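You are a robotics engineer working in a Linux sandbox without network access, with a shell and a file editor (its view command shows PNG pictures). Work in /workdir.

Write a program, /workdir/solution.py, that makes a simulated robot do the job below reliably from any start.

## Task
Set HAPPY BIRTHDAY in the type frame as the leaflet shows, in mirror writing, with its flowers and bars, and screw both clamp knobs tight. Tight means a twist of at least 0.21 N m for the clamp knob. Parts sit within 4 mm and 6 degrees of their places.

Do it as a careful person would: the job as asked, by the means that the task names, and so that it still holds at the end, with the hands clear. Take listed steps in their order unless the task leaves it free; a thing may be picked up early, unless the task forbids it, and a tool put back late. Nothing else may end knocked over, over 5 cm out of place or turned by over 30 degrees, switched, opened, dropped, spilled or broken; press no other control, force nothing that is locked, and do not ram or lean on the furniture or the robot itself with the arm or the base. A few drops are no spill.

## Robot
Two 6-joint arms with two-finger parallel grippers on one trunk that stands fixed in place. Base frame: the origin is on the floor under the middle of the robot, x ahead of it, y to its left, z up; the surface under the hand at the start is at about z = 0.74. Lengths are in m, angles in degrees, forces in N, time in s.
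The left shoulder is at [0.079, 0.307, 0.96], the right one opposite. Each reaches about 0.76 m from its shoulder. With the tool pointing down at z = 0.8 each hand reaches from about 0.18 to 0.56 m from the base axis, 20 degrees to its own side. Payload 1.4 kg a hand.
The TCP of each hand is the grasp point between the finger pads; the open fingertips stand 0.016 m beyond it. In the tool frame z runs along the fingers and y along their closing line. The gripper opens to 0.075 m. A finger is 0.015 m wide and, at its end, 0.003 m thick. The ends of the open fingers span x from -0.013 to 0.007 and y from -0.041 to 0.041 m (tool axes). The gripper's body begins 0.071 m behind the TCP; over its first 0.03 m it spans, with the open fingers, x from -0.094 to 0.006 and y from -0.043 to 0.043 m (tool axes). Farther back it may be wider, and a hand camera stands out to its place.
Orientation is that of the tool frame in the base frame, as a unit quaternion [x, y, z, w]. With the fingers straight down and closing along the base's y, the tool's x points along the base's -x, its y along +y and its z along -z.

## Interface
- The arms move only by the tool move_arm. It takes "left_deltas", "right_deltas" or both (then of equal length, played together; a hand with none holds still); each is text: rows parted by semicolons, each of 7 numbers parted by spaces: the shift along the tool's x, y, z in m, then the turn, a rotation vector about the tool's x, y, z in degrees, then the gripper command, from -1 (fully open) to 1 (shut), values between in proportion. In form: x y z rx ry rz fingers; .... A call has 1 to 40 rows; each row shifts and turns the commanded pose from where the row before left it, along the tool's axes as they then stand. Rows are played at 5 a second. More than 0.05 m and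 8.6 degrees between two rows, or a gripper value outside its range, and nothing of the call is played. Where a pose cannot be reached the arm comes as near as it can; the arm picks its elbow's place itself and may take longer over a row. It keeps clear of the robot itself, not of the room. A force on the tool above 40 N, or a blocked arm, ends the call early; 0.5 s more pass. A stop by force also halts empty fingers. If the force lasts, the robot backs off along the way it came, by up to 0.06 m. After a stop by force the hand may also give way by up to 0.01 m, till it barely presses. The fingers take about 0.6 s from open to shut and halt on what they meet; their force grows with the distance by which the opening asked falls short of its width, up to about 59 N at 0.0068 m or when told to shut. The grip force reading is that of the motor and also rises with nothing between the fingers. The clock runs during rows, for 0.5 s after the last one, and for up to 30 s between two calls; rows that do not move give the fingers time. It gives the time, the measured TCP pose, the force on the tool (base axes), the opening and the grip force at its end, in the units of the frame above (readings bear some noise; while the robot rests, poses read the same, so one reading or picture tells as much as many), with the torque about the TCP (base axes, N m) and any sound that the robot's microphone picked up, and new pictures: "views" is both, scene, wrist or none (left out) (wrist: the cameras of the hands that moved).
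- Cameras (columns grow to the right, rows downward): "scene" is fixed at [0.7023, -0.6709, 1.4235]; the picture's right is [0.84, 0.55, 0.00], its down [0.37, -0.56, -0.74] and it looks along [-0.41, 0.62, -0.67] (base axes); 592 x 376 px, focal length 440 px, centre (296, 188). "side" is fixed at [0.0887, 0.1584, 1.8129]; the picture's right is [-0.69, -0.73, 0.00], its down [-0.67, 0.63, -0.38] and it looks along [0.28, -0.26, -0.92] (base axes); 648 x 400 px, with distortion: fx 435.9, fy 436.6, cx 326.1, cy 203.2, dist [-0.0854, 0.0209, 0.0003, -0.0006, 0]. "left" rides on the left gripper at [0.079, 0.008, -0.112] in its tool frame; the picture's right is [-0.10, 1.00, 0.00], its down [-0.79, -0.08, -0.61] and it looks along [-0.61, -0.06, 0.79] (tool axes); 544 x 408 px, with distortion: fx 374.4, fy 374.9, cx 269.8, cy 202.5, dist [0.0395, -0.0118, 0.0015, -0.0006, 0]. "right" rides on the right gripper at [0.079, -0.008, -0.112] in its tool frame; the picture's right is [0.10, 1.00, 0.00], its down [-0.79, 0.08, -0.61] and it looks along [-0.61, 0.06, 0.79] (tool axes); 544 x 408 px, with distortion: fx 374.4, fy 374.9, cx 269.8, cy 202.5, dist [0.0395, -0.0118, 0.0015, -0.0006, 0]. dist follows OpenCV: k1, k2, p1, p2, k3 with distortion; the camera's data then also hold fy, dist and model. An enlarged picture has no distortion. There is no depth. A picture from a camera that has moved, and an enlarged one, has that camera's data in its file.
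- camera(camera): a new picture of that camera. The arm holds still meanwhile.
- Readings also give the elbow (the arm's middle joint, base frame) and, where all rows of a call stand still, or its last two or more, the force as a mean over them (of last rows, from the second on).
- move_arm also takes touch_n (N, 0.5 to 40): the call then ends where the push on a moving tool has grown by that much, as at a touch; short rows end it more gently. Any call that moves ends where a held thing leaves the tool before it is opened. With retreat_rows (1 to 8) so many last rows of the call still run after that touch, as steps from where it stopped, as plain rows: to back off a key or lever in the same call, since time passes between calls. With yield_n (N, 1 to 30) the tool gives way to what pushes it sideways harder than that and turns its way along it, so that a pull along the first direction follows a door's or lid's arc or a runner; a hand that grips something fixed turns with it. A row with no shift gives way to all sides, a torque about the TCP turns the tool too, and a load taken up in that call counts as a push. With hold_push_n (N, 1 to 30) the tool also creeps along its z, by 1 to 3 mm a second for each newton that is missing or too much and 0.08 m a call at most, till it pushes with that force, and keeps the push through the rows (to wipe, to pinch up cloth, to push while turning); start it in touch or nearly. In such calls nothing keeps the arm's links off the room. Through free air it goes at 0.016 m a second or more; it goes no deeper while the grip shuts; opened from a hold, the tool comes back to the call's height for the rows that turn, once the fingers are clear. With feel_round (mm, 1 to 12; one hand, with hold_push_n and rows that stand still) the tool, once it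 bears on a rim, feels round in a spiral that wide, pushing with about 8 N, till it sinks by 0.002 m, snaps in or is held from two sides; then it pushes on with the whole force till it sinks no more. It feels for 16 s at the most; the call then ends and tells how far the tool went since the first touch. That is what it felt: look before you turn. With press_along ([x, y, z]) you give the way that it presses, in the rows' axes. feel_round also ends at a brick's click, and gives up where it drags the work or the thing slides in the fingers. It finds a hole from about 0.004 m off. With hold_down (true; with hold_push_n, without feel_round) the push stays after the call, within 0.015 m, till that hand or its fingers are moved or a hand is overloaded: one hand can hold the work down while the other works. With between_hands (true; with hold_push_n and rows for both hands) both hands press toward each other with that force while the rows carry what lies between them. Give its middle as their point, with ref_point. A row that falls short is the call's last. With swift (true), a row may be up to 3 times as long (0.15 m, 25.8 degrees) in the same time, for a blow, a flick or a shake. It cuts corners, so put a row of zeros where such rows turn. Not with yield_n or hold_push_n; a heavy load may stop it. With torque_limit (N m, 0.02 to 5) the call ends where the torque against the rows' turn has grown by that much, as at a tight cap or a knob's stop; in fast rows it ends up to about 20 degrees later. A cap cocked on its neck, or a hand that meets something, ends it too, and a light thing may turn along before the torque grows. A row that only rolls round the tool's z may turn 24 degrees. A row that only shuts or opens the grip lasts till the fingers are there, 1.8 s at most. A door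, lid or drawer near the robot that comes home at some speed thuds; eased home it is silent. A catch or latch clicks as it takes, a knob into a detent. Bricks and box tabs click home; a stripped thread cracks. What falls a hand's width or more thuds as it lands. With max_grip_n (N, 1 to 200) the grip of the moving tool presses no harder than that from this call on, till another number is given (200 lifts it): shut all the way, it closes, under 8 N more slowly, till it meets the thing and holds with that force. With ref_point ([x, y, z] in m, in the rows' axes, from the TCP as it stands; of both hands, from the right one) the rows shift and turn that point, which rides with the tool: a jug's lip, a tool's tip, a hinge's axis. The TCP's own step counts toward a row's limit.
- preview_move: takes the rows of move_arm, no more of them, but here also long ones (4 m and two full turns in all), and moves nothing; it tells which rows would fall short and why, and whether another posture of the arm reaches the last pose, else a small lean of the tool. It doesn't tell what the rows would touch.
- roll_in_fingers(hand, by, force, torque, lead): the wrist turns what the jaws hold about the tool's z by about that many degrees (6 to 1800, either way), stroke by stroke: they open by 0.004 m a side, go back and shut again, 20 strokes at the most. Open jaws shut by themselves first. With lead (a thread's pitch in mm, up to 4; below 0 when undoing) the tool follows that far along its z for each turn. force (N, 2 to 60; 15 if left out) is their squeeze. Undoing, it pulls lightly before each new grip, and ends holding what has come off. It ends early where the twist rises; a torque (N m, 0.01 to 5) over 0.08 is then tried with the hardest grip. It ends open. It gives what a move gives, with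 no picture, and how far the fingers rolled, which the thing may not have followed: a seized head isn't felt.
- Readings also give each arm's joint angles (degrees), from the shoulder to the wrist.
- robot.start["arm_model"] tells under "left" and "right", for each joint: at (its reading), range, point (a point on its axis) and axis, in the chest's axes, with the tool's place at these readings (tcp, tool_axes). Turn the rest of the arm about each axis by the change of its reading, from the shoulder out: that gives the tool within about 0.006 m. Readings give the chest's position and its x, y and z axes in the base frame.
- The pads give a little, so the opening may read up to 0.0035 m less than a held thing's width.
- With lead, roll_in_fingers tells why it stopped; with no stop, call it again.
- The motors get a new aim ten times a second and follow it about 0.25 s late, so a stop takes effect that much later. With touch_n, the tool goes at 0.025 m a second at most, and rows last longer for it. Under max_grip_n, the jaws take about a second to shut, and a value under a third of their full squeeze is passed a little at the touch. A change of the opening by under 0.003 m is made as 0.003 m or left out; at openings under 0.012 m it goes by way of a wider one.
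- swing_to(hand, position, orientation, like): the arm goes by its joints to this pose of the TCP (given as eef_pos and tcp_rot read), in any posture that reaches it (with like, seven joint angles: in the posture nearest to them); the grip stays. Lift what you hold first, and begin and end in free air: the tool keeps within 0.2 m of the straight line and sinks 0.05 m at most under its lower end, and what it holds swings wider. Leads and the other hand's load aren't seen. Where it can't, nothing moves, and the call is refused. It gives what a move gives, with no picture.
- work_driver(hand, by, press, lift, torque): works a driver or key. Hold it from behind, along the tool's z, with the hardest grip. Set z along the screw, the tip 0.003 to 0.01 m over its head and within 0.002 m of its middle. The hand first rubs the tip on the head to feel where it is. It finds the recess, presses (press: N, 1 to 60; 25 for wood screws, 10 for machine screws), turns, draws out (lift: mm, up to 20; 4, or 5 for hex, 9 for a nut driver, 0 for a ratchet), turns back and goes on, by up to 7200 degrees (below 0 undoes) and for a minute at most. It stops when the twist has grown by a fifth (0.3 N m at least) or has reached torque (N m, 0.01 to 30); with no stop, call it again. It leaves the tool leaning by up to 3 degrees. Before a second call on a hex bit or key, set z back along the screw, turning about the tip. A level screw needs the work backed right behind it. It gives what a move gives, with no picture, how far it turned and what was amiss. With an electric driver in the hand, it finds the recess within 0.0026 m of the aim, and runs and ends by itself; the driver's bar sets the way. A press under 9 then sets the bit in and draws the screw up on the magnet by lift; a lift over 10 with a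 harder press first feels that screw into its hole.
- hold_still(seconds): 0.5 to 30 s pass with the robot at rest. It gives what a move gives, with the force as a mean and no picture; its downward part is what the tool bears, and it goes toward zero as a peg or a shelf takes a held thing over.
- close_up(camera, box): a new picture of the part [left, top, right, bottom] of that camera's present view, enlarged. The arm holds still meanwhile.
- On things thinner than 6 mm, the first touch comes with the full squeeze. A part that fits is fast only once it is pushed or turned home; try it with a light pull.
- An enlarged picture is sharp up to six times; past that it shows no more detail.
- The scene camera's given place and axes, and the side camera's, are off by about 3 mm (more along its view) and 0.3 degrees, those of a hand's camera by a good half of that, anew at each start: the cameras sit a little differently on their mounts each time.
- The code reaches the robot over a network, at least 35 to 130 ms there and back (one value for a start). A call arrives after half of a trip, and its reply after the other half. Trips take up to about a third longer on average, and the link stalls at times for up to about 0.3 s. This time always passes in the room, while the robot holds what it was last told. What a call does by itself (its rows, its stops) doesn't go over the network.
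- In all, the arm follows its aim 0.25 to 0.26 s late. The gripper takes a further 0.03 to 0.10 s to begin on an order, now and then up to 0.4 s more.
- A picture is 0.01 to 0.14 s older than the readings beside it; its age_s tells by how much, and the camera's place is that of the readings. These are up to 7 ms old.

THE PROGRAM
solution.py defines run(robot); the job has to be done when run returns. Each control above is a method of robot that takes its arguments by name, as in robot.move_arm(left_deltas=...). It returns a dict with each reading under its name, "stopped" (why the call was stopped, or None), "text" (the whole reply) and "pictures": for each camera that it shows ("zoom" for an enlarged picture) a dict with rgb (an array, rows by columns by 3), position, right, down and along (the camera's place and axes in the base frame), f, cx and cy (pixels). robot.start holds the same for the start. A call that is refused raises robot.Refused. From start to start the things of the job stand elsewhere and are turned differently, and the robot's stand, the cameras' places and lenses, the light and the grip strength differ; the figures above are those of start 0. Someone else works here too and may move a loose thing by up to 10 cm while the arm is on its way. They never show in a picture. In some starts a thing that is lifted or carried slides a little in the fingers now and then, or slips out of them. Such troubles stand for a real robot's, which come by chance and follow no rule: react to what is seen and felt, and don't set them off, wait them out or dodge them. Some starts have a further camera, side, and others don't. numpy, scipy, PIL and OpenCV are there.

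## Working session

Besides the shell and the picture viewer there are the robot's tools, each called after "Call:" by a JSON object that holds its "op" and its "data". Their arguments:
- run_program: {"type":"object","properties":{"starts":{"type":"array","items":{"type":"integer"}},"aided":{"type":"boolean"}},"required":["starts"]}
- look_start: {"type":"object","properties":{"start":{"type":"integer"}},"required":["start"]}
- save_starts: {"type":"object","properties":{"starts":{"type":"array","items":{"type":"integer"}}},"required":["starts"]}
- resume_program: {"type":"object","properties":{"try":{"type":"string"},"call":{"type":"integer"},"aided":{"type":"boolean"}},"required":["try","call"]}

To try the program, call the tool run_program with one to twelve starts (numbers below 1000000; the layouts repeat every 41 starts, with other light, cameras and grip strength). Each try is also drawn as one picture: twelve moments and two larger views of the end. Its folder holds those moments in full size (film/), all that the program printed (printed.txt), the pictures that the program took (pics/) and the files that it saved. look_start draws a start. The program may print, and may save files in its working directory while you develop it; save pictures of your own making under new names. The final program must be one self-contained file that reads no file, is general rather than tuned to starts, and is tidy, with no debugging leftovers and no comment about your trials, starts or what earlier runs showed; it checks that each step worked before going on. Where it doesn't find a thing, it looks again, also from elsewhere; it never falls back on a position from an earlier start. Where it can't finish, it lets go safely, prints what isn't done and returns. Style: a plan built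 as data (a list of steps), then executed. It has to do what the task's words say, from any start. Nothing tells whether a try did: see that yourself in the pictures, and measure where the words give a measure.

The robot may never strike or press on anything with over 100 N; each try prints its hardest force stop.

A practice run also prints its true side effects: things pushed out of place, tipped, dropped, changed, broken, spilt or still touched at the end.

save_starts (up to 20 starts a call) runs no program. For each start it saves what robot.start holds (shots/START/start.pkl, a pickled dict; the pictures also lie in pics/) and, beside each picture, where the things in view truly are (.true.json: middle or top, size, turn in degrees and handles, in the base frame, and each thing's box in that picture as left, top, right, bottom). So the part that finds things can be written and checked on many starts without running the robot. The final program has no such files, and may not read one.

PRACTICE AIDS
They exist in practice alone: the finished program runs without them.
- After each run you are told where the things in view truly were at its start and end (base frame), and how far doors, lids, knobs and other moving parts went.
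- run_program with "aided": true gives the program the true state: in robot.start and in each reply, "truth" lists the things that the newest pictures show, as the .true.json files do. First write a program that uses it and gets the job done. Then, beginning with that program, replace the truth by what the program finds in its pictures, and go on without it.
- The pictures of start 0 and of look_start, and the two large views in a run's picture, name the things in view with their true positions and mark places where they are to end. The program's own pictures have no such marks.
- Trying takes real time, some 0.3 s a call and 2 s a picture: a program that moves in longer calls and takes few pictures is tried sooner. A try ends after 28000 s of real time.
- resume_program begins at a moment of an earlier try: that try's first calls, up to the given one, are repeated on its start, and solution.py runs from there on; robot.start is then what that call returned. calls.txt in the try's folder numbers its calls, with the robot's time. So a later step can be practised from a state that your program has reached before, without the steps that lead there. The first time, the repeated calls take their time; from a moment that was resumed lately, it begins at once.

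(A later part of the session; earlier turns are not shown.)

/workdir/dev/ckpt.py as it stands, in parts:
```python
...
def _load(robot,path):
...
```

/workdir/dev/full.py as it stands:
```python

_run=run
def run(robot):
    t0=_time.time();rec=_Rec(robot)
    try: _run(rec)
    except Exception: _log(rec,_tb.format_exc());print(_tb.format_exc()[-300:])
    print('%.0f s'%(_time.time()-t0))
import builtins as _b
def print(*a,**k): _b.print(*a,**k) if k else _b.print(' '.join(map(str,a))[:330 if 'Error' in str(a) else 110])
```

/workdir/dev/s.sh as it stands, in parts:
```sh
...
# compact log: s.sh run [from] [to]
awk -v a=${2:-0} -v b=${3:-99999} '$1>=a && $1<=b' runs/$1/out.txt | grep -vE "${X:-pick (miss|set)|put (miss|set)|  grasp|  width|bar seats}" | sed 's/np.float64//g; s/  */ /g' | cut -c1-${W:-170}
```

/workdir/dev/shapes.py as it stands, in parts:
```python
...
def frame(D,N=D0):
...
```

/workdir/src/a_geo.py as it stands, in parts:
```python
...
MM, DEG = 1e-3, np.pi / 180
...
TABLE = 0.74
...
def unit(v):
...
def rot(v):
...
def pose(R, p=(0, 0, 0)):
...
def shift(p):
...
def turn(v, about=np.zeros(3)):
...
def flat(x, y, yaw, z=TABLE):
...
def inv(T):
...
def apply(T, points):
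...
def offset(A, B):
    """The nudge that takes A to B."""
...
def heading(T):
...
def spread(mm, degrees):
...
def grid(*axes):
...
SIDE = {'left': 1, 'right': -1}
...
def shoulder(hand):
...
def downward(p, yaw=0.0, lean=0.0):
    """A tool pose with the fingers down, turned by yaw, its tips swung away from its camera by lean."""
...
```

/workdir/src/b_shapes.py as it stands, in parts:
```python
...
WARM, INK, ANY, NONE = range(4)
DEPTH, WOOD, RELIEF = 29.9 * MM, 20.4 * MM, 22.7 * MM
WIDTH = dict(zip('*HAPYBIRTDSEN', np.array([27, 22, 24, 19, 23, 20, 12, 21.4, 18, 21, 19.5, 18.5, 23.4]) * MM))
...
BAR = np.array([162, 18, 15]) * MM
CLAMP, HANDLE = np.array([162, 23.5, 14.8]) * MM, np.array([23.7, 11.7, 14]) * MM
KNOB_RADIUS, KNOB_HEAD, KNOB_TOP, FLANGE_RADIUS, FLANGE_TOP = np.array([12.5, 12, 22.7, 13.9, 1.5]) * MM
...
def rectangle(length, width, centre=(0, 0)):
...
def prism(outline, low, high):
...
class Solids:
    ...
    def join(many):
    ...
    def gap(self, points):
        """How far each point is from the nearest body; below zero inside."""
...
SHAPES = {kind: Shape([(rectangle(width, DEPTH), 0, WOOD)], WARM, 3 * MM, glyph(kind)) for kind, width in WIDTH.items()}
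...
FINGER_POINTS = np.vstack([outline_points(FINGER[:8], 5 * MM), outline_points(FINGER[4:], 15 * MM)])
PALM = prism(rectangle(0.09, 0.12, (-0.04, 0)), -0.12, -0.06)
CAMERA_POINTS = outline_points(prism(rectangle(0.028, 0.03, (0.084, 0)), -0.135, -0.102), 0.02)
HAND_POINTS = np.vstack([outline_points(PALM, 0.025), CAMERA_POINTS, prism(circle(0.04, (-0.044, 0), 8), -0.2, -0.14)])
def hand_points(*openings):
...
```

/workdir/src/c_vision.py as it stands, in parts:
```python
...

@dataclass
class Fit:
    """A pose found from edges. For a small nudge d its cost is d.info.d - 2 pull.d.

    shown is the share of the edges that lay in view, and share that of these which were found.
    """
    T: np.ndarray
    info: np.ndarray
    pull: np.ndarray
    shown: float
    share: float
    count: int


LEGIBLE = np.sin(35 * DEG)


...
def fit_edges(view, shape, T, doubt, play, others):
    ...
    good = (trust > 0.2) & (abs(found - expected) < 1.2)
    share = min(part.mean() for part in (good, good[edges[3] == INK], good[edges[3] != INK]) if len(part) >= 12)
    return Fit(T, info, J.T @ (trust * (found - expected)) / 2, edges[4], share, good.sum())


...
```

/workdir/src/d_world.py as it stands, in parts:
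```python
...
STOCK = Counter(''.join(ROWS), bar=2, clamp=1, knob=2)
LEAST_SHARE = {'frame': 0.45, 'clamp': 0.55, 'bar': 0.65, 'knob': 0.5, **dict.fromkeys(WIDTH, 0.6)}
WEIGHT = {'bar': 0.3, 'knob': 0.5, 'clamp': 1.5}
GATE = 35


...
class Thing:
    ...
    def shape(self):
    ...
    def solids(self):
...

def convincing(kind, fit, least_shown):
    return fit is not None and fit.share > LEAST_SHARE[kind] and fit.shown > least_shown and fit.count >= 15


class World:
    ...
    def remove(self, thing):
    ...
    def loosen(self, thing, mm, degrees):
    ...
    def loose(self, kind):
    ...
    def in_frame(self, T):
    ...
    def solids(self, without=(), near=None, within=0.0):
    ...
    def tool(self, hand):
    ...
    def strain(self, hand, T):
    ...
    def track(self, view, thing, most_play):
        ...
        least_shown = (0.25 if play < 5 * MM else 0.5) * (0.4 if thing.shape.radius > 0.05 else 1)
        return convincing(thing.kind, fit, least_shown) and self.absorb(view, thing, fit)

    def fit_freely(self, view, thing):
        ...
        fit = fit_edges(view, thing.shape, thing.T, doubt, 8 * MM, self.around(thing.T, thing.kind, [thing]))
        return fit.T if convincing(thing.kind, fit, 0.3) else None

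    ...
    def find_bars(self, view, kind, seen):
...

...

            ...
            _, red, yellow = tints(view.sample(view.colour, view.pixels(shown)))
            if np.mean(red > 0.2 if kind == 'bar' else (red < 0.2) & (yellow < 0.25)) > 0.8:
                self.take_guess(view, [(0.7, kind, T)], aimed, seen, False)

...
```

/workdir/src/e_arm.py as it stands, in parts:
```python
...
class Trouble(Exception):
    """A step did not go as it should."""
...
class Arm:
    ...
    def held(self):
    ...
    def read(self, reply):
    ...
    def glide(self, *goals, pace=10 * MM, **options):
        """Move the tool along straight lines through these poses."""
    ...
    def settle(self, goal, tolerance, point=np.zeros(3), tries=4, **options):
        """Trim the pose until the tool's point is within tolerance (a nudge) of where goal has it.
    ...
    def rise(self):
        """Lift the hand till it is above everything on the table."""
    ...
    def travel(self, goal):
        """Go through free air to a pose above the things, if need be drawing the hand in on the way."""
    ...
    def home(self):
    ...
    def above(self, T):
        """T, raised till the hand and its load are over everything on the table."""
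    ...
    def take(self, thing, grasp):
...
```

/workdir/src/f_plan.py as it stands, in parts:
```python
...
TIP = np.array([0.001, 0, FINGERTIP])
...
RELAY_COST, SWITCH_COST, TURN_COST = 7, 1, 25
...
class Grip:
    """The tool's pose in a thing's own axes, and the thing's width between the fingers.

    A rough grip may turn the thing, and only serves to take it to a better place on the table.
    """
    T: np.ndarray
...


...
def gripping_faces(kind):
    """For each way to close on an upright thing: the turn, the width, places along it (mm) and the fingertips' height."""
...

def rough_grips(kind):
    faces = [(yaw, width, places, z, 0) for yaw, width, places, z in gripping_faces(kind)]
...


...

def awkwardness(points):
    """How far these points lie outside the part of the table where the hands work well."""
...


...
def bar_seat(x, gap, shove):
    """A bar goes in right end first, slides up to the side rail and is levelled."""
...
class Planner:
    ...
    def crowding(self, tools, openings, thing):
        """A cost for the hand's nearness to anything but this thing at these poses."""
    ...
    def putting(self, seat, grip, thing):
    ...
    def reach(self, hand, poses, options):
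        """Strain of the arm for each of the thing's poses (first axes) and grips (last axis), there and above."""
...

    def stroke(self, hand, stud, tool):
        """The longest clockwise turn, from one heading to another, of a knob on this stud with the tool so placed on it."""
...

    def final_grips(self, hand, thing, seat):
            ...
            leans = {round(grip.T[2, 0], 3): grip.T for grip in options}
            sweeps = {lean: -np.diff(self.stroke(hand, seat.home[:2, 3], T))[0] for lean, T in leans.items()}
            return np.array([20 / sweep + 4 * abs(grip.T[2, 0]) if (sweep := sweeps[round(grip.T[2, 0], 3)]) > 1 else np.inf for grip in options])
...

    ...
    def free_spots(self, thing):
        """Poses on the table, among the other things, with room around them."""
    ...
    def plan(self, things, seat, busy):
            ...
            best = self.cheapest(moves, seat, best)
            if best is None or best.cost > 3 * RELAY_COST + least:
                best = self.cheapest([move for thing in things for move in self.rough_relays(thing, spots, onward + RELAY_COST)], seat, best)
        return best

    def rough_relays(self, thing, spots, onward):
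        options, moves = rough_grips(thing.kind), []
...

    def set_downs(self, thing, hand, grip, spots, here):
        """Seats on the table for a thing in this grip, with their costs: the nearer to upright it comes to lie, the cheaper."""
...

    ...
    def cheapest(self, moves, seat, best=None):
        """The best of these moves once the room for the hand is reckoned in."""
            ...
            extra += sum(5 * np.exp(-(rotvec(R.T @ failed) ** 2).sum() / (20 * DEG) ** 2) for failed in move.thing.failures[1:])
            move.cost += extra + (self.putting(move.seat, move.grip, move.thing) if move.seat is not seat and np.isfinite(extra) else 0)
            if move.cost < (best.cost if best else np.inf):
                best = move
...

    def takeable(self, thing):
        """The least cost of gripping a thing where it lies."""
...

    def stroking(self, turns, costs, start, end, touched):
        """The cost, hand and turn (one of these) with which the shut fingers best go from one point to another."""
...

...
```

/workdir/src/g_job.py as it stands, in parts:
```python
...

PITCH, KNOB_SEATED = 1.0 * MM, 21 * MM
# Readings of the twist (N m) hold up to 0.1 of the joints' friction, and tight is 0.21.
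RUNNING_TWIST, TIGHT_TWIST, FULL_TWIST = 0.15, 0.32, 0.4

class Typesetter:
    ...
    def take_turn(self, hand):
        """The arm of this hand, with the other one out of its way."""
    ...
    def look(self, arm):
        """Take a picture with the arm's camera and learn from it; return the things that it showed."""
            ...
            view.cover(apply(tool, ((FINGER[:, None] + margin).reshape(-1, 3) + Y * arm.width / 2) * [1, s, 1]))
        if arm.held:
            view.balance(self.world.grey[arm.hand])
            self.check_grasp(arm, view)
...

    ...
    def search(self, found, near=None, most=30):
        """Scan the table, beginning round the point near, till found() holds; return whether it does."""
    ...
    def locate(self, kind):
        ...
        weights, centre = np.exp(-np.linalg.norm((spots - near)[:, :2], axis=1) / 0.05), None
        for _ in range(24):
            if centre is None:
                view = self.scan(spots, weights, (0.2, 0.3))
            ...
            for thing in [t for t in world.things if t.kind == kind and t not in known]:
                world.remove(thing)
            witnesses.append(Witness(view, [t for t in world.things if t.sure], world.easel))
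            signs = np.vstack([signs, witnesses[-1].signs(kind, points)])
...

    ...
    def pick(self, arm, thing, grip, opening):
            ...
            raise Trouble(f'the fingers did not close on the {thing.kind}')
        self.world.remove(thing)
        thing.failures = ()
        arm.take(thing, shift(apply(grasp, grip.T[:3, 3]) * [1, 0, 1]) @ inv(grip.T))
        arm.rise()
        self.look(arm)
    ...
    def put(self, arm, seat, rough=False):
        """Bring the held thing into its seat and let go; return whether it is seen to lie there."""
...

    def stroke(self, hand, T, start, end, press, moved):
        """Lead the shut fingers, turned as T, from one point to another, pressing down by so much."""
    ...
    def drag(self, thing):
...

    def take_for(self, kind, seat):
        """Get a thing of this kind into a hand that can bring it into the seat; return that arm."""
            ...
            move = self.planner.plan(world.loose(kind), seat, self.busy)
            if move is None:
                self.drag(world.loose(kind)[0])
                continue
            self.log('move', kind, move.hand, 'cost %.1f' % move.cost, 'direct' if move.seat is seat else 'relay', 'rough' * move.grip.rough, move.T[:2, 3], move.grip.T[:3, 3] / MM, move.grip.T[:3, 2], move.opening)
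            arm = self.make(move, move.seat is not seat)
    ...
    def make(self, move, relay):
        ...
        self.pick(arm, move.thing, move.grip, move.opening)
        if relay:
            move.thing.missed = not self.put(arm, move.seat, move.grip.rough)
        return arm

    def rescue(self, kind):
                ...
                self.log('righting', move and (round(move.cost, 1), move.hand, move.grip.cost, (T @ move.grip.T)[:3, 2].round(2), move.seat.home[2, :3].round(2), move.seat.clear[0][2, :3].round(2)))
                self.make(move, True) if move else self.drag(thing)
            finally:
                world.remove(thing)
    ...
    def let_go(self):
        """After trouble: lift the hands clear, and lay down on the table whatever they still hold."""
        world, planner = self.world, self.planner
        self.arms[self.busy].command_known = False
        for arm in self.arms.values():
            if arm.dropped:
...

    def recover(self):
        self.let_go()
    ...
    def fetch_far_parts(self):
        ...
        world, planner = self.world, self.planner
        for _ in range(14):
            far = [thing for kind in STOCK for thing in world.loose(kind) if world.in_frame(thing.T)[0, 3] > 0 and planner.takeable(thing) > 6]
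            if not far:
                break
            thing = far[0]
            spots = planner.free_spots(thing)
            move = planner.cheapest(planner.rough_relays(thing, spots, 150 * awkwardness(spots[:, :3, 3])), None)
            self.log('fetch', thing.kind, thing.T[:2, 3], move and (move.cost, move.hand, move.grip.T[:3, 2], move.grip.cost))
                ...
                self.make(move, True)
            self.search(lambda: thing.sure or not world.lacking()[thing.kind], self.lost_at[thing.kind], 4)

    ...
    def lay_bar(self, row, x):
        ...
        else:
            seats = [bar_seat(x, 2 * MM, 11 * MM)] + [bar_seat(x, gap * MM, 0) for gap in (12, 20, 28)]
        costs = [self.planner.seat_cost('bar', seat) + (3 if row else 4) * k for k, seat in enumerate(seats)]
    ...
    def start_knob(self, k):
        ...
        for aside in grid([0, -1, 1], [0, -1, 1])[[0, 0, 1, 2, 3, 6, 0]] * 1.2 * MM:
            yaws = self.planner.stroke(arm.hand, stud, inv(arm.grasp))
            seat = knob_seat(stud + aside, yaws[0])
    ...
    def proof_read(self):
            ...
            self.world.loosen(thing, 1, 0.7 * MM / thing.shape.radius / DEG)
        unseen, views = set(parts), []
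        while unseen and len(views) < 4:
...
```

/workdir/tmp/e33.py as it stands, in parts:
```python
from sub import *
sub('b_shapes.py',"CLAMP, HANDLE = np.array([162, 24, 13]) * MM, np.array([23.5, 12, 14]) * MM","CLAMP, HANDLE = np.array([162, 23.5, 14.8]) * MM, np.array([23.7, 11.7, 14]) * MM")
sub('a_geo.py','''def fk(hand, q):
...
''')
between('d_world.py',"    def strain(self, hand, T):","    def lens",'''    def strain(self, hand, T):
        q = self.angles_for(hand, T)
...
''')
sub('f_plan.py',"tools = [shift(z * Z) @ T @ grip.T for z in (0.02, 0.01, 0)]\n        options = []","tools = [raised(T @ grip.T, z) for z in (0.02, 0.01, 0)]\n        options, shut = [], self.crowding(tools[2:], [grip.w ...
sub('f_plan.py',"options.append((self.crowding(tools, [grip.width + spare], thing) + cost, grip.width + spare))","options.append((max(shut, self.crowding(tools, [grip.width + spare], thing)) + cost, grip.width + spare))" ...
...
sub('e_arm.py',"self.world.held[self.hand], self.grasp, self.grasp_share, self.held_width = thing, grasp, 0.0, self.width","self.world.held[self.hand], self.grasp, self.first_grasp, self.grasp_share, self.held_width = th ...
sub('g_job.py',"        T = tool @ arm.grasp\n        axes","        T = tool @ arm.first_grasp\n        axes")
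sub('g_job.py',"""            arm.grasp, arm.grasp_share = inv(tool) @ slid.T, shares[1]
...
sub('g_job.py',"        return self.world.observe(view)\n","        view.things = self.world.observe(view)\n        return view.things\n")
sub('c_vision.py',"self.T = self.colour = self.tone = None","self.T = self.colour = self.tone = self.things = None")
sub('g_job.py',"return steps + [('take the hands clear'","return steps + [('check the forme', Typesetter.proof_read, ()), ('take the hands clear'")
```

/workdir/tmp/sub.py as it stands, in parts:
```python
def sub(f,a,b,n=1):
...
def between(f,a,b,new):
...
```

View /workdir/shots/10/pics/000_side.png

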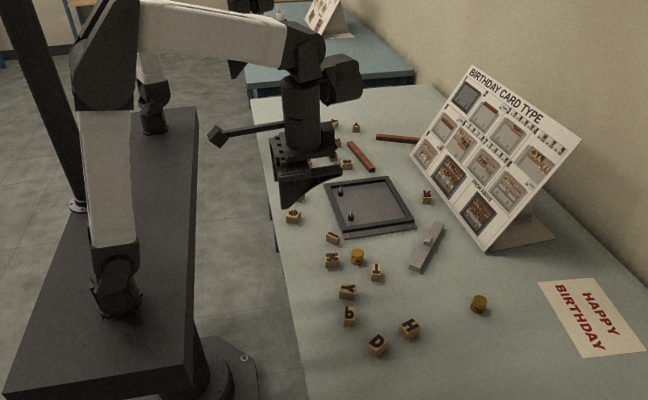

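```bash
cd /workdir/tmp; cat sub.py; cat > e34.py <<'E'
from sub import *
sub('b_shapes.py',"PALM = prism(rectangle(0.09, 0.12, (-0.04, 0)), -0.12, -0.06)","PALM = prism(rectangle(0.1, 0.094, (-0.044, 0)), -0.12, -0.069)")

# ink share
sub('c_vision.py','''    shown is the share of the edges that lay in view, and share that of these which were found.
''','''    shown is the share of the edges that lay in view, share that of these which were found, and inked that of a letter's alone.
''')
sub('c_vision.py','''    share: float
    count: int
''','''    share: float
    inked: float
    count: int
''')
sub('c_vision.py','''    share = min(part.mean() for part in (good, good[edges[3] == INK], good[edges[3] != INK]) if len(part) >= 12)
    return Fit(T, info, J.T @ (trust * (found - expected)) / 2, edges[4], share, good.sum())''',
'''    ink = edges[3] == INK
    share = min(part.mean() for part in (good, good[ink], good[~ink]) if len(part) >= 12)
    return Fit(T, info, J.T @ (trust * (found - expected)) / 2, edges[4], share, good[ink].sum() / max(ink.sum(), 20), good.sum())''')
sub('d_world.py','''def convincing(kind, fit, least_shown):
    return fit is not None and fit.share > LEAST_SHARE[kind] and fit.shown > least_shown and fit.count >= 15
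''','''def convincing(kind, fit, least_shown, hemmed_in=False):
    """Whether a fit shows the thing. Among other wood, a block shows little but its letter."""
    return (fit is not None and (fit.share > LEAST_SHARE[kind] or (hemmed_in and fit.inked > 0.72))
            and fit.shown > least_shown and fit.count >= 15)
''')
sub('d_world.py',"return convincing(thing.kind, fit, least_shown) and","return convincing(thing.kind, fit, least_shown, thing.placed) and")
sub('d_world.py',"return fit.T if convincing(thing.kind, fit, 0.3) else None","return fit.T if convincing(thing.kind, fit, 0.3, thing.placed) else None")
sub('d_world.py','''            if np.mean(red > 0.2 if kind == 'bar' else (red < 0.2) & (yellow < 0.25)) > 0.8:
''','''            on_table = top[:, 0].min() > self.frame.T[0, 3] - TABLE_FRONT
            if on_table and np.mean(red > 0.2 if kind == 'bar' else (red < 0.2) & (yellow < 0.25)) > 0.8:
''')
sub('d_world.py',"GATE = 35\n","GATE, TABLE_FRONT = 35, 0.235\n")

# grips
sub('f_plan.py','''    A rough grip may turn the thing, and only serves to take it to a better place on the table.
    """''','''    A rough grip may turn the thing against the pads, and only serves to take it to a better place on the table.
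    """''')
between('f_plan.py','def rough_grips(kind):','def awkwardness','''def pinch_lines(kind):
    """The ways across a thing that is not round, however it lies: the line, the width and its middle."""
    middle = SHAPES[kind].middle
    if kind == 'clamp':
        return ([(axis, HANDLE @ axis, (CLAMP[2] + HANDLE[2] / 2) * Z) for axis in (X, Y)]
                + [(axis, CLAMP @ axis, [x, 0, CLAMP[2] / 2]) for axis in (Y, Z) for x in (-0.025, 0.025)])
    if kind == 'bar':
        return [(axis, BAR @ axis, middle + x * X) for axis in (Y, Z) for x in (0, -0.035, 0.035)]
    return [(X, WIDTH[kind], middle), (Y, DEPTH, middle), (Z, RELIEF, middle)]


def squared(grasp, kind, width):
    """A rough grasp once the pads have turned the thing flat against them; the opening tells which faces they hold."""
    line = grasp[1, :3]
    level = unit(line * [1, 1, 0])
    options = [(level, width)] if kind == 'knob' else [(axis * np.copysign(1, axis @ line), across) for axis, across, _ in pinch_lines(kind)]
    if kind in WIDTH:
        options.append((level, np.hypot(WIDTH[kind], DEPTH) - 2 * MM))
    axis, _ = min(options, key=lambda option: abs(option[1] - width - MM) / (8 * MM) - option[0] @ line)
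    spin = np.cross(grasp[:3, :3] @ axis, Y)
    return turn(unit(spin + 1e-12) * np.arccos(min(1, axis @ line)), TIP) @ grasp


def rough_grips(kind):
    faces = [(*face, 0) for face in gripping_faces(kind)]
    skews, tilts = [0] if kind == 'knob' else [0, -8, 8, -16, 16], [0, -12, 12]
    if kind in WIDTH:
        faces = [(yaw, width, [0, 6 - (WIDTH[kind] + DEPTH - width) / 2 / MM], z, 0) for yaw, width, _, z, _ in faces]
        faces += [(s * np.arctan2(WIDTH[kind], DEPTH), np.hypot(WIDTH[kind], DEPTH), [0], WOOD - 9 * MM, 2) for s in (-1, 1)]
        faces += [(0, DEPTH, [0], WOOD - 4.5 * MM, 3)]
    elif kind != 'knob':
        width = (BAR if kind == 'bar' else CLAMP)[1]
        faces += [(0, width, [-66, -52, 52, 66] + [-32, 32] * (kind == 'clamp'), 8 * MM, 0)]
        skews, tilts = [0, -4, 4], [0, -10, 10, -20, 20, -28, 28]
    options = []
    for yaw, width, places, z, cost in faces:
        for x, back, skewed, tilt, lean in itertools.product(places, (0, 180), skews, tilts, [*range(-35, 45, 7), 46, 50]):
            T = (flat(0, 0, yaw + back * DEG, z + max(0, abs(tilt) - 12) * 0.15 * MM) @ flat(x * MM, 0, skewed * DEG, 0)
                 @ turn(tilt * DEG * X) @ downward(np.zeros(3), 0, lean * DEG))
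            awry = (skewed / 12) ** 2 + (tilt / 9) ** 2 + abs(x) / 4 if kind in WIDTH else (skewed / 3) ** 2 + (tilt / 12) ** 2 + abs(x) / 30
            options.append(Grip(T @ shift(-TIP), width + 0.2 * MM * (abs(skewed) + abs(tilt)), cost + awry + (lean / 40) ** 2, True))
    return options


def any_grips(thing):
    """Grips for a thing that lies anyhow, in groups that differ only in how deep the fingers reach."""
    R, groups = thing.T[:3, :3], []
    if thing.kind == 'knob':
        level = np.arctan2(R[2, 1], R[2, 0]) + np.pi / 2
        lines = [(rot((level + a * DEG) * Z)[:, 0], 2 * KNOB_RADIUS, (KNOB_HEAD + KNOB_TOP) / 2 * Z) for a in range(0, 180, 45)]
    else:
        lines = pinch_lines(thing.kind)
    for (axis, width, centre), sign, lean in itertools.product(lines, (1, -1), (-36, -28, -15, 0, 15, 30, 40, 46, 52)):
        if abs(R[2] @ axis) < 0.72:
            down = unit(axis * (R[2] @ axis) - R[2])
            T = pose(np.c_[np.cross(sign * axis, down), sign * axis, down], centre) @ turn(-lean * DEG * Y)
            groups.append([Grip(T @ shift(depth * MM * Z - TIP), width, cost + (lean / 50) ** 2, True)
                           for depth, cost in ((4, 0), (1, 1), (-2.5, 4), (-6, 9))])
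    return groups


''')
sub('f_plan.py','''@dataclass
class Move:
    cost: float
''','''@dataclass
class Stroke:
    """The shut fingers of a hand, turned as T, go from start to end; that moves a thing by way."""
    cost: float
    hand: str = None
    T: np.ndarray = None
    start: np.ndarray = None
    end: np.ndarray = None
    way: np.ndarray = None


@dataclass
class Move:
    """A thing at T is taken to a seat, or, with none, to wherever its grasp then allows."""
    cost: float
''')
sub('f_plan.py','''            if best is None or best.cost > 3 * RELAY_COST + least:
                best = self.cheapest([move for thing in things for move in self.rough_relays(thing, spots, onward + RELAY_COST)], seat, best)
        return best
''','''        if best is None or best.cost > 3 * RELAY_COST + least:
            best = self.cheapest([move for thing in things for move in self.rough_moves(thing, 2.5 * RELAY_COST + least)], seat, best)
        return best
''')
between('f_plan.py','    def rough_relays(','    def set_downs','''    def rough_moves(self, thing, onward=0.0):
        options, moves = rough_grips(thing.kind), []
        for hand in SIDE:
            costs = self.reach(hand, thing.T, options) + [grip.cost for grip in options]
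            moves += [Move(costs[k] + onward, thing, thing.T, hand, options[k], None) for k in np.argsort(costs)[:200] if np.isfinite(costs[k])]
        return moves

''')
sub('f_plan.py','''            move.cost += extra + (self.putting(move.seat, move.grip, move.thing) if move.seat is not seat and np.isfinite(extra) else 0)
''','''            relay = move.seat is not None and move.seat is not seat and np.isfinite(extra)
            move.cost += extra + (self.putting(move.seat, move.grip, move.thing) if relay else 0)
''')
s=open('/workdir/src/f_plan.py').read()
s=s[:s.index('    def stroking(')]+'''    def best_stroke(self, strokes, touched):
        """The best of these strokes once the room for the hand is reckoned in."""
        best = Stroke(np.inf)
        for stroke in sorted(strokes, key=lambda stroke: stroke.cost)[:400]:
            if stroke.cost < best.cost:
                stroke.cost += self.crowding([shift(stroke.start + z * Z) @ stroke.T for z in (0.015, 0)], [0], touched)
                if touched:
                    stroke.cost += self.crowding([shift(p) @ stroke.T for p in ((stroke.start + stroke.end) / 2, stroke.end)], [0], touched)
                best = min(best, stroke, key=lambda stroke: stroke.cost)
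        return best

    def stroke_strain(self, hand, turns, *places):
        """The arm's greatest strain with each of these turns at these places."""
        tools = np.array([turns] * len(places))
        for stack, place in zip(tools, places):
            stack[:, :3, 3] += place
        return self.world.strain(hand, tools).max(0)

    def pushing(self, start, end):
        way = unit(end - start)
        turns = np.array([turn(-tilt * np.cross(Z, way)) @ downward(np.zeros(3), np.arctan2(way[1], way[0]) + yaw, lean) @ shift(-TIP)
                          for tilt, yaw, lean in grid([10, 20, 30, 40], [-90, 0, 90, 180], range(-10, 45, 10)) * DEG])
        return self.best_stroke([Stroke(cost + 3 * (1 + T[2, 2]), hand, T, start, end) for hand in SIDE
                                 for cost, T in zip(self.stroke_strain(hand, turns, start, end, start + 0.025 * Z), turns)], None)

    def free_ways(self, thing):
        """For each direction in which a thing can slide to a handier place: the way, and a cost that falls with the gain."""
        room, ways = self.world.solids([thing]), []
        rim = apply(thing.T, thing.shape.edges[:, :3]) * [1, 1, 0] + (TABLE + 3 * MM) * Z
        least = min(4 * MM, room.gap(rim).min() - MM)
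        for yaw in np.arange(0, 360, 10) * DEG:
            steps = np.arange(1, 7)[:, None] * 7 * MM * rot(yaw * Z)[:, 0]
            free = list(itertools.takewhile(lambda way: room.gap(rim + way).min() > least, steps))
            costs = [400 * (awkwardness(thing.middle + way) - awkwardness(thing.middle)) + 200 * max(0, 0.02 - room.gap(rim + way).min())
                     for way in free]
            ways += [(way, cost) for way, cost in zip(free, costs) if cost == min(costs) and awkwardness(thing.middle + way) < awkwardness(thing.middle) - 4 * MM]
        return ways

    def sweeping(self, thing):
        """The best stroke to sweep a thing to a handier place, hooking it or pushing it aside with the shut fingers."""
        fingers, strokes = hand_points(0)[len(HAND_POINTS):], []
        fingers, backs = fingers[fingers[:, 2] > -0.04], np.arange(0, 64, 2) * MM
        top, ways = apply(thing.T, thing.shape.corners)[:, 2].max(), self.free_ways(thing)
        for hand, depth in itertools.product(SIDE, np.array([6, 11, 16]) * MM):
            out = thing.middle - shoulder(hand)
            turns = np.array([downward(np.zeros(3), np.arctan2(out[1], out[0]) + yaw, lean) @ turn(roll * Z) for yaw, lean, roll in
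                              grid(range(-30, 31, 10), [20, 30, 40, 46, 50, 54, 57, 60, 63], [0, -45, 45, -75, 75, -90, 90]) * DEG])
            turns[:, :3, 3] = -turns[:, :3, :3] @ TIP + 9 * MM * unit(turns[:, :3, 2] * [1, 1, 0])
            through = np.r_[thing.middle[:2], max(top - depth, TABLE + 4 * MM)]
            turns[:, 2, 3] -= [apply(T, fingers)[:, 2].min() for T in turns]
            turns = turns[np.isfinite(self.stroke_strain(hand, turns, through))
                          & [apply(T, HAND_POINTS)[:, 2].min() + through[2] > TABLE + 7 * MM for T in turns]]
            for way, gain in ways if len(turns) else ():
                points = np.array([apply(T, fingers) for T in turns])[:, None] + (through - backs[:, None] * unit(way))[:, None]
                gaps = thing.solids.gap(points.reshape(-1, 3)).reshape(points.shape[:-1]).min(-1)
                touch, clear = [backs[(gaps > gap).argmax(1)] for gap in (0, 3.5 * MM)]
                starts, ends = through - clear[:, None] * unit(way), through - touch[:, None] * unit(way) + way
                costs = self.stroke_strain(hand, turns, starts, ends, starts + 0.03 * Z) + gain + ((clear - touch) / (7 * MM)) ** 2 + 0.015 / depth
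                strokes += [Stroke(costs[k], hand, turns[k], starts[k], ends[k], way) for k in np.flatnonzero(np.isfinite(costs) & (clear > touch))]
        return self.best_stroke(strokes, thing)


'''
s=s.replace("def stroke(self, hand, stud, tool):","def swivel(self, hand, stud, tool):").replace("self.stroke(hand, seat.home","self.swivel(hand, seat.home")
open('/workdir/src/f_plan.py','w').write(s)
s=open('/workdir/src/g_job.py').read()
open('/workdir/src/g_job.py','w').write(s.replace("self.planner.stroke(","self.planner.swivel("))

sub('g_job.py','''        arm.take(thing, shift(apply(grasp, grip.T[:3, 3]) * [1, 0, 1]) @ inv(grip.T))
''','''        grasp = shift(apply(grasp, grip.T[:3, 3]) * [1, 0, 1]) @ inv(grip.T)
        arm.take(thing, squared(grasp, thing.kind, arm.width) if grip.rough else grasp)
''')
between('g_job.py','    def stroke(self, hand, T, start, end, press, moved):','    def take_for','''    def lay_down(self, arm):
        """Lay the held thing on a free part of the table, as upright as the grasp allows; return whether it is seen to stand there."""
        planner, thing, grip = self.planner, arm.held, Grip(inv(arm.grasp), arm.width, 0)
        thing.placed = False
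        seats = sorted(planner.set_downs(thing, arm.hand, grip, planner.free_spots(thing), arm.tool[:3, 3]), key=lambda s: s[0])
        if not seats:
            raise Trouble(f'there is no place to lay the {thing.kind} down')
        _, seat = min(seats[:25], key=lambda s: s[0] + planner.putting(s[1], grip, thing) + 3 * self.dice.random())
        self.log('lay down', thing.kind, round(_, 1), (self.world.frame.T @ seat.home)[:2, 3], seat.home[2, :3].round(2), seat.clear[0][2, :3].round(2))
        return self.put(arm, seat, True) and seat.home[2, 2] > 0.9

    def stroke(self, stroke, moved, degrees):
        """Make a stroke that moves these things by their ways and may turn them so far; return the things seen afterwards."""
        arm, start = self.take_turn(stroke.hand), shift(stroke.start) @ stroke.T
        arm.rise()
        arm.opening = 0.0
        arm.travel(arm.above(start))
        self.look(arm)
        arm.glide(start)
        if arm.settle(start, spread(1.5, 3), TIP) > 4:
            raise Trouble('the fingers do not get to the start of their stroke')
        self.log('  stroke from', (offset(start, arm.tool) / spread(1, 1)).round(1))
        arm.glide(shift(stroke.end) @ stroke.T, pace=5 * MM, touching=True)
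        self.log('  stroked', (offset(shift(stroke.end) @ stroke.T, arm.tool) / spread(1, 1)).round(1))
        arm.glide(shift(4 * MM * unit(stroke.start - stroke.end)) @ arm.tool, touching=True, rest=0)
        for thing, way in moved.items():
            thing.T = shift(way) @ thing.T
            self.world.loosen(thing, 2 + np.linalg.norm(way) / MM / 10, min(degrees, 3 * MM / thing.shape.radius / DEG))
        arm.rise()
        return self.look(arm)

    def push(self, start, end, moved):
        """Push with shut fingertips from one point of the frame to another."""
        stroke = self.planner.pushing(*apply(self.world.frame.T, np.array([start, end])))
        self.log('push', stroke.cost, stroke.hand)
        if stroke.hand is None:
            raise Trouble('there is no room to push')
        self.stroke(stroke, moved, 4)

    def bring_in(self, thing, move):
        """Make this move with a thing that lies badly for the hands, or sweep it nearer if there is none or it is too hard."""
        stroke = self.planner.sweeping(thing) if move is None or move.cost > HARD_MOVE else Stroke(np.inf)
        self.log('bring in', thing.kind, thing.T[:2, 3], move and (round(move.cost, 1), move.hand, (move.T @ move.grip.T)[:3, 2], round(move.grip.cost, 1)),
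                 stroke.hand and (round(stroke.cost, 1), stroke.hand, stroke.start, stroke.way, stroke.T[:3, 2], stroke.T[:3, 0]))
        if stroke.hand and (move is None or stroke.cost < move.cost - HARD_MOVE + 5):
            self.lost_at[thing.kind] = thing.middle + stroke.way
            thing.missed = thing not in self.stroke(stroke, {thing: stroke.way}, 15)
        elif move:
            self.make(move, True)
        else:
            raise Trouble(f'the {thing.kind} is out of reach')

''')
sub('g_job.py','''            if move is None:
                self.drag(world.loose(kind)[0])
                continue
''','''            if move is None or move.seat is None:
                thing = move.thing if move else world.loose(kind)[0]
                self.bring_in(thing, self.planner.cheapest(self.planner.rough_moves(thing), None))
                continue
''')
sub('g_job.py',"'direct' if move.seat is seat else 'relay', 'rough' * move.grip.rough,","'direct' if move.seat is seat else 'relay',")
sub('g_job.py','''        if relay:
            move.thing.missed = not self.put(arm, move.seat, move.grip.rough)
''','''        if relay:
            move.thing.missed = not (self.lay_down(arm) if move.grip.rough else self.put(arm, move.seat))
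''')
sub('g_job.py','''                self.make(move, True) if move else self.drag(thing)
''','''                self.make(move, True) if move else self.bring_in(thing, None)
''')
between('g_job.py',"            if arm.held:\n                thing, grip, arm.held.placed","    def recover",'''            thing = arm.held
            if thing and (not self.lay_down(arm) or thing.kind in self.fallen):
                world.remove(thing)
                self.fallen += [thing.kind] * (thing.kind not in self.fallen)

''')
sub('g_job.py','''        world, planner = self.world, self.planner
        self.arms[self.busy].command_known = False
''','''        self.arms[self.busy].command_known = False
''')
sub('g_job.py','''                world.remove(thing)
                self.fallen += [thing.kind]''','''                self.world.remove(thing)
                self.fallen += [thing.kind]''')
between('g_job.py',"            thing = far[0]\n","            self.search(lambda: thing.sure",'''            thing = far[0]
            self.bring_in(thing, planner.cheapest(planner.rough_moves(thing), None))
''')
sub('g_job.py',"for _ in range(14):\n            far","for _ in range(24):\n            far")
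sub('g_job.py',"[bar_seat(x, 2 * MM, 11 * MM)]","[bar_seat(x, 4.5 * MM, 13.5 * MM)]")
sub('g_job.py',"PITCH, KNOB_SEATED = 1.0 * MM, 21 * MM\n","PITCH, KNOB_SEATED = 1.0 * MM, 21 * MM\nHARD_MOVE = 10\n")
sub('g_job.py',"unseen, views = set(parts), []","unseen, views = {thing for thing in parts if thing.kind in WIDTH}, []")
E
python3 e34.py; cd ..; sh dev/build.sh dev/rec.py dev/ckpt.py dev/full.py; ls runs/023_start10/*.pkl runs/023_start4/*.pkl; cat dev/load.py
```

```text
def sub(f,a,b,n=1):
    f='/workdir/src/'+f;s=open(f).read();assert s.count(a)>=1,(f,a);assert n==0 or s.count(a)==1,('many',f,a);open(f,'w').write(s.replace(a,b))
def between(f,a,b,new):
    f='/workdir/src/'+f;s=open(f).read();i=s.index(a);j=s.index(b,i) if b else len(s);open(f,'w').write(s[:i]+new+s[j:])
runs/023_start10/log.pkl
runs/023_start10/s0000.pkl
runs/023_start10/s0020.pkl
runs/023_start10/s0060.pkl
runs/023_start10/s0208.pkl
runs/023_start10/s0377.pkl
runs/023_start4/log.pkl
runs/023_start4/s0000.pkl
runs/023_start4/s0022.pkl
runs/023_start4/s0066.pkl
runs/023_start4/s0200.pkl
runs/023_start4/s0472.pkl
import sys,glob,os,pickle,time
sys.path.insert(0,'/workdir/dev');sys.path.insert(0,'/workdir/tmp')
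from mont import mont
_src=''.join(open(f).read() for f in sorted(glob.glob('/workdir/src/*.py')))
open('/workdir/tmp/built.py','w').write(_src)
from built import *
import built
np.set_printoptions(precision=3,suppress=True,linewidth=200)
def overlay(view,items,k=2,others=None):
    im=cv2.resize(view.rgb,None,fx=k,fy=k,interpolation=cv2.INTER_CUBIC)
    for shape,T,col in items:
        e=seen_edges(view,shape,T,others or Solids([]))
        if len(e[0]):
            for p in view.pixels(apply(T,e[0])): cv2.circle(im,tuple(int(x) for x in ((p+.5)*k-.5)*16),12,col,-1,cv2.LINE_AA,4)
    return im
def crop(im,u,r,n=300):
    k=n/2/r;return cv2.warpAffine(im,np.array([[k,0,n/2-k*u[0]],[0,k,n/2-k*u[1]]]),(n,n),flags=cv2.INTER_AREA)
```

```bash
cd /workdir; cat > tmp/st.py <<'E'
import sys,os,time,pickle,shutil
sys.path.insert(0,'/workdir/tmp')
src=''.join(open(f).read() for f in sorted(__import__('glob').glob('/workdir/src/*.py'))+['/workdir/dev/rec.py','/workdir/dev/ckpt.py'])
open('/workdir/tmp/solx.py','w').write(src)
from solx import *
import solx
class R:
    class Refused(Exception): pass
def state(p):
    job,k=solx._load(R(),p);return job
E
cat > tmp/t1.py <<'E'
from st import *
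for p in ['023_start10/s0060','023_start4/s0066']:
    job=state('/workdir/runs/%s.pkl'%p);w,pl=job.world,job.planner
    for t in w.things:
        if STOCK[t.kind] and w.in_frame(t.T)[0,3]>0 and pl.takeable(t)>6:
            t0=time.time();m=pl.cheapest(pl.rough_moves(t),None);t1=time.time();s=pl.sweeping(t);t2=time.time()
            print(t.kind,t.T[:2,3],round(heading(t.T)/DEG),'take %.1f'%pl.takeable(t),'%.1f %.1f s'%(t1-t0,t2-t1))
            print('   move',m and (round(m.cost,1),m.hand,(m.T@m.grip.T)[:3,2],(m.T@m.grip.T)[:3,1],round(m.grip.cost,1),m.grip.T[:3,3]/MM))
            print('   sweep',s.hand and (round(s.cost,1),s.hand,s.start,s.end,s.way,s.T[:3,2],s.T[:3,0]))
E
cd tmp; python3 t1.py | sed 's/np.float64//g;s/array//g'
```

```text
R [ 0.731 -0.015] 160 take inf 0.2 1.1 s
   move None
   sweep ((-1.6), 'right', ([ 0.751, -0.049,  0.754]), ([ 0.728, -0.01 ,  0.754]), ([-0.021,  0.036,  0.   ]), ([ 0.703,  0.457, -0.545]), ([ 0.545, -0.838, -0.   ]))
bar [0.784 0.288] 156 take inf 0.4 0.7 s
   move ((8.6), 'left', ([ 0.699, -0.315, -0.642]), ([0.412, 0.911, 0.002]), 3.8, ([77.614, -0.   , 19.051]))
   sweep ((1.4), 'left', ([0.793, 0.263, 0.749]), ([0.777, 0.307, 0.749]), ([-0.014,  0.039,  0.   ]), ([ 0.809, -0.31 , -0.5  ]), ([ 0.358,  0.934, -0.   ]))
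bar [0.628 0.221] 97 take inf 0.6 4.2 s
   move ((4.9), 'left', ([ 0.187, -0.099, -0.977]), ([-0.977, -0.126, -0.174]), 0.7, ([ 2.942,  2.736, 22.519]))
   sweep ((-4.2), 'left', ([0.649, 0.233, 0.744]), ([0.62 , 0.216, 0.744]), ([-0.024, -0.014,  0.   ]), ([ 0.684, -0.222, -0.695]), ([-0.661,  0.214, -0.719]))
Y [ 0.699 -0.016] -178 take inf 0.2 3.3 s
   move ((10.2), 'right', ([ 0.755,  0.134, -0.642]), ([-0.175,  0.985, -0.   ]), (3.4), ([17.001,  1.616, 21.951]))
   sweep ((-8.7), 'left', ([0.713, 0.009, 0.754]), ([ 0.69 , -0.031,  0.754]), ([-0.021, -0.036,  0.   ]), ([ 0.834, -0.092, -0.545]), ([-0.11 , -0.994, -0.   ]))
R [0.701 0.064] -163 take inf 0.2 2.7 s
   move ((8.0), 'left', ([ 0.752, -0.142, -0.643]), ([0.186, 0.983, 0.   ]), 4.0, ([10.293, -5.379, 22.451]))
   sweep ((-8.9), 'left', ([0.722, 0.057, 0.754]), ([0.675, 0.074, 0.754]), ([-0.039,  0.014,  0.   ]), ([ 0.699, -0.407, -0.588]), ([ 0.503,  0.864, -0.   ]))
bar [0.627 0.198] 85 take inf 1.1 4.7 s
   move ((7.3), 'left', ([ 0.342, -0.029, -0.939]), ([-0.936,  0.08 , -0.344]), 2.8, ([ 1.   ,  5.472, 23.235]))
   sweep ((-7.7), 'left', ([0.651, 0.184, 0.744]), ([0.622, 0.201, 0.744]), ([-0.024,  0.014,  0.   ]), ([ 0.621, -0.362, -0.695]), ([-0.504, -0.864, -0.   ]))
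bar [0.676 0.191] 89 take inf 1.1 4.0 s
   move ((13.6), 'left', ([ 0.471, -0.005, -0.882]), ([-0.882,  0.011, -0.471]), 7.2, ([53.   ,  7.512, 24.527]))
   sweep ((-3.5), 'left', ([0.7  , 0.182, 0.744]), ([0.675, 0.192, 0.744]), ([-0.02 ,  0.007,  0.   ]), ([ 0.719, -0.   , -0.695]), ([-0., -1., -0.]))
knob [ 0.768 -0.334] 0 take inf 0.1 6.5 s
   move None
   sweep ((-9.8), 'right', ([ 0.8  , -0.345,  0.752]), ([ 0.757, -0.329,  0.752]), ([-0.039,  0.014,  0.   ]), ([ 0.859,  0.11 , -0.5  ]), ([ 0.127, -0.992, -0.   ]))
```

Call:
{"op": "run_program", "data": {"starts": [4,10,19,17]}}

```text
start 4: the program ran to its end; ended at 1546 s after 838 calls; force stops 0; side effects: none; picture: runs/027_start4/film.png
truly, at the start (base frame, m): flower type block middle [0.441, -0.021, 0.752], turned -163.0 degrees; letter h type block middle [0.463, -0.363, 0.752], turned -78.0 degrees; letter a type block middle [0.545, 0.4, 0.752], turned 53.0 degrees; letter p type block middle [0.427, 0.145, 0.752], turned -14.0 degrees; letter p type block middle [0.44, -0.45, 0.752], turned 70.0 degrees; letter y type block middle [0.706, -0.012, 0.752], turned -177.0 degrees; flower type block middle [0.565, 0.324, 0.752], turned -157.0 degrees; letter b type block middle [0.545, 0.179, 0.752], turned -103.0 degrees; letter i type block middle [0.397, -0.064, 0.752], turned 169.0 degrees; letter r type block middle [0.708, 0.068, 0.752], turned -163.0 degrees; letter t type block middle [0.433, -0.28, 0.752], turned 61.0 degrees; letter h type block middle [0.383, 0.377, 0.752], turned 40.0 degrees; letter d type block middle [0.49, -0.294, 0.752], turned -20.0 degrees; letter a type block middle [0.412, 0.215, 0.752], turned 134.0 degrees; letter y type block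 middle [0.427, -0.142, 0.752], turned 80.0 degrees; spacing bar middle [0.632, 0.201, 0.747], turned -94.0 degrees
truly, at the end (base frame, m): flower type block middle [0.608, -0.118, 0.758], turned -90.0 degrees; letter h type block middle [0.608, -0.094, 0.758], turned 90.0 degrees; letter a type block middle [0.56, -0.005, 0.758], turned -90.0 degrees; letter p type block middle [0.608, -0.03, 0.758], turned -90.0 degrees; letter p type block middle [0.608, -0.049, 0.758], turned -90.0 degrees; letter y type block middle [0.608, -0.009, 0.758], turned -90.0 degrees; flower type block middle [0.608, 0.017, 0.758], turned 90.0 degrees; letter b type block middle [0.56, -0.122, 0.758], turned -90.0 degrees; letter i type block middle [0.56, -0.106, 0.758], turned -90.0 degrees; letter r type block middle [0.56, -0.089, 0.758], turned -90.0 degrees; letter t type block middle [0.56, -0.069, 0.758], turned -90.0 degrees; letter h type block middle [0.56, -0.049, 0.758], turned -90.0 degrees; letter d type block middle [0.56, -0.028, 0.758], turned -90.0 degrees; letter a type block middle [0.608, -0.071, 0.758], turned -90.0 degrees; letter y type block middle [0.56, 0.02, 0.758], turned -90.0 degrees; spacing bar middle [0.584, -0.051, 0.753], turned -90.0 degrees
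Stopped: the hand does not get to the clamp. Not done: lay the clamp bar; start knob 1 on its stud; screw knob
1306 s

start 10: the program ran to its end; ended at 1243 s after 760 calls; force stops 0; side effects: none; picture: runs/027_start10/film.png
truly, at the start (base frame, m): flower type block middle [0.381, -0.015, 0.752], turned -29.0 degrees; letter h type block middle [0.531, -0.376, 0.752], turned -72.0 degrees; letter a type block middle [0.582, 0.427, 0.752], turned 142.0 degrees; letter p type block middle [0.457, 0.213, 0.752], turned -172.0 degrees; letter p type block middle [0.433, -0.324, 0.752], turned 164.0 degrees; letter y type block middle [0.649, 0.389, 0.752], turned 166.0 degrees; flower type block middle [0.404, 0.066, 0.752], turned -125.0 degrees; letter b type block middle [0.486, 0.398, 0.752], turned 119.0 degrees; letter i type block middle [0.454, -0.111, 0.752], turned 42.0 degrees; letter r type block middle [0.719, -0.014, 0.752], turned 161.0 degrees; letter t type block middle [0.515, -0.23, 0.752], turned 161.0 degrees; letter h type block middle [0.534, 0.234, 0.752], turned -175.0 degrees; letter d type block middle [0.464, -0.395, 0.752], turned 122.0 degrees; letter a type block middle [0.452, 0.344, 0.752], turned -94.0 degrees; letter y type block middle [0.446, -0.266, 0.752], turned -114.0 degrees; spacing bar middle [0.614, 0.22, 0.747], turned -82.0 degrees
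truly, at the end (base frame, m): flower type block middle [0.608, -0.068, 0.758], turned 90.0 degrees; letter h type block middle [0.608, -0.043, 0.758], turned 90.0 degrees; letter a type block middle [0.582, 0.427, 0.752], turned 142.0 degrees; letter p type block middle [0.608, 0.021, 0.758], turned -90.0 degrees; letter p type block middle [0.608, 0.002, 0.758], turned -90.0 degrees; letter y type block middle [0.649, 0.389, 0.752], turned 166.0 degrees; flower type block middle [0.608, 0.067, 0.758], turned 90.0 degrees; letter b type block middle [0.56, -0.072, 0.758], turned -90.0 degrees; letter i type block middle [0.56, -0.055, 0.758], turned 90.0 degrees; letter r type block middle [0.445, 0.027, 0.752], turned 1.0 degrees; letter t type block middle [0.515, -0.23, 0.752], turned 161.0 degrees; letter h type block middle [0.534, 0.234, 0.752], turned -175.0 degrees; letter d type block middle [0.464, -0.395, 0.752], turned 122.0 degrees; letter a type block middle [0.608, -0.02, 0.758], turned -90.0 degrees; letter y type block middle [0.608, 0.042, 0.758], turned -90.0 degrees; spacing bar middle [0.584, -0.001, 0.753], turned -90.0 degrees
Stopped: the R does not get to its place. Not done: set R of BIRTHDAY; set T of BIRTHDAY; set H of BIRTHDAY; s
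1100 s

start 19: the program ran to its end; ended at 1650 s after 734 calls; force stops 0; side effects: none; picture: runs/027_start19/film.png
truly, at the start (base frame, m): flower type block middle [0.747, -0.296, 0.752], turned -161.0 degrees; letter h type block middle [0.428, -0.226, 0.752], turned 87.0 degrees; letter a type block middle [0.352, 0.157, 0.752], turned 69.0 degrees; letter p type block middle [0.625, -0.365, 0.752], turned -2.0 degrees; letter p type block middle [0.398, -0.347, 0.752], turned -56.0 degrees; letter y type block middle [0.342, 0.073, 0.752], turned -136.0 degrees; flower type block middle [0.632, 0.095, 0.752], turned 49.0 degrees; letter b type block middle [0.593, -0.109, 0.752], turned -161.0 degrees; letter i type block middle [0.284, -0.091, 0.752], turned -124.0 degrees; letter r type block middle [0.332, -0.041, 0.752], turned 66.0 degrees; letter t type block middle [0.289, -0.281, 0.752], turned 152.0 degrees; letter h type block middle [0.421, 0.21, 0.752], turned -161.0 degrees; letter d type block middle [0.326, -0.141, 0.752], turned 115.0 degrees; letter a type block middle [0.341, 0.012, 0.752], turned -171.0 degrees; letter y type block middle [0.466, -0.296, 0.752], turned 4.0 degrees; spacing bar middle [0.555, 0.148, 0.747], turned -66.0 degrees
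truly, at the end (base frame, m): flower type block middle [0.747, -0.296, 0.752], turned -161.0 degrees; letter h type block middle [0.428, -0.226, 0.752], turned 87.0 degrees; letter a type block middle [0.508, -0.071, 0.758], turned -90.0 degrees; letter p type block middle [0.508, -0.03, 0.758], turned -90.0 degrees; letter p type block middle [0.508, -0.049, 0.758], turned -90.0 degrees; letter y type block middle [0.508, -0.009, 0.758], turned -90.0 degrees; flower type block middle [0.508, -0.118, 0.758], turned -90.0 degrees; letter b type block middle [0.593, -0.109, 0.752], turned -161.0 degrees; letter i type block middle [0.284, -0.091, 0.752], turned -124.0 degrees; letter r type block middle [0.332, -0.041, 0.752], turned 66.0 degrees; letter t type block middle [0.289, -0.281, 0.752], turned 152.0 degrees; letter h type block middle [0.508, -0.094, 0.758], turned 90.0 degrees; letter d type block middle [0.326, -0.141, 0.752], turned 115.0 degrees; letter a type block middle [0.341, 0.012, 0.752], turned -171.0 degrees; letter y type block middle [0.466, -0.296, 0.752], turned 4.0 degrees; spacing bar middle [0.555, 0.148, 0.747], turned -66.0 degrees
Stopped: the * is out of reach. Not done: set * of *HAPPY*; lay spacing bar 2; close up the first row; set B o
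1242 s

start 17: the program ran to its end; ended at 2431 s after 1105 calls; force stops 0; side effects: none; picture: runs/027_start17/film.png
truly, at the start (base frame, m): flower type block middle [0.497, -0.182, 0.752], turned 149.0 degrees; letter h type block middle [0.66, -0.229, 0.752], turned -159.0 degrees; letter a type block middle [0.413, 0.241, 0.752], turned -21.0 degrees; letter p type block middle [0.349, 0.002, 0.752], turned 69.0 degrees; letter p type block middle [0.351, -0.194, 0.752], turned 50.0 degrees; letter y type block middle [0.327, 0.374, 0.752], turned -117.0 degrees; flower type block middle [0.333, 0.202, 0.752], turned -38.0 degrees; letter b type block middle [0.394, 0.071, 0.752], turned 145.0 degrees; letter i type block middle [0.484, -0.318, 0.752], turned -171.0 degrees; letter r type block middle [0.659, 0.121, 0.752], turned -16.0 degrees; letter t type block middle [0.415, -0.246, 0.752], turned -118.0 degrees; letter h type block middle [0.574, 0.219, 0.752], turned -110.0 degrees; letter d type block middle [0.656, -0.093, 0.752], turned -34.0 degrees; letter a type block middle [0.364, 0.307, 0.752], turned 86.0 degrees; letter y type block middle [0.439, -0.148, 0.752], turned -165.0 degrees; spacing bar middle [0.481, 0.461, 0.747], turned 65.0 degrees
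truly, at the end (base frame, m): flower type block middle [0.558, 0.116, 0.758], turned 90.0 degrees; letter h type block middle [0.51, 0.051, 0.758], turned -90.0 degrees; letter a type block middle [0.558, 0.029, 0.758], turned -90.0 degrees; letter p type block middle [0.558, 0.051, 0.758], turned -90.0 degrees; letter p type block middle [0.558, 0.07, 0.758], turned -90.0 degrees; letter y type block middle [0.558, 0.091, 0.758], turned -90.0 degrees; flower type block middle [0.558, -0.018, 0.758], turned -90.0 degrees; letter b type block middle [0.51, -0.022, 0.758], turned -90.0 degrees; letter i type block middle [0.51, -0.006, 0.758], turned -90.0 degrees; letter r type block middle [0.51, 0.011, 0.758], turned -90.0 degrees; letter t type block middle [0.51, 0.031, 0.758], turned -90.0 degrees; letter h type block middle [0.558, 0.006, 0.758], turned 90.0 degrees; letter d type block middle [0.51, 0.072, 0.758], turned -90.0 degrees; letter a type block middle [0.51, 0.095, 0.758], turned -90.0 degrees; letter y type block middle [0.51, 0.119, 0.758], turned -90.0 degrees; spacing bar middle [0.582, 0.049, 0.753], turned -90.0 degrees
Stopped: the fingers do not get to the start of their stroke. Not done: start knob 2 on its stud; screw knob 2
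2060 s
```

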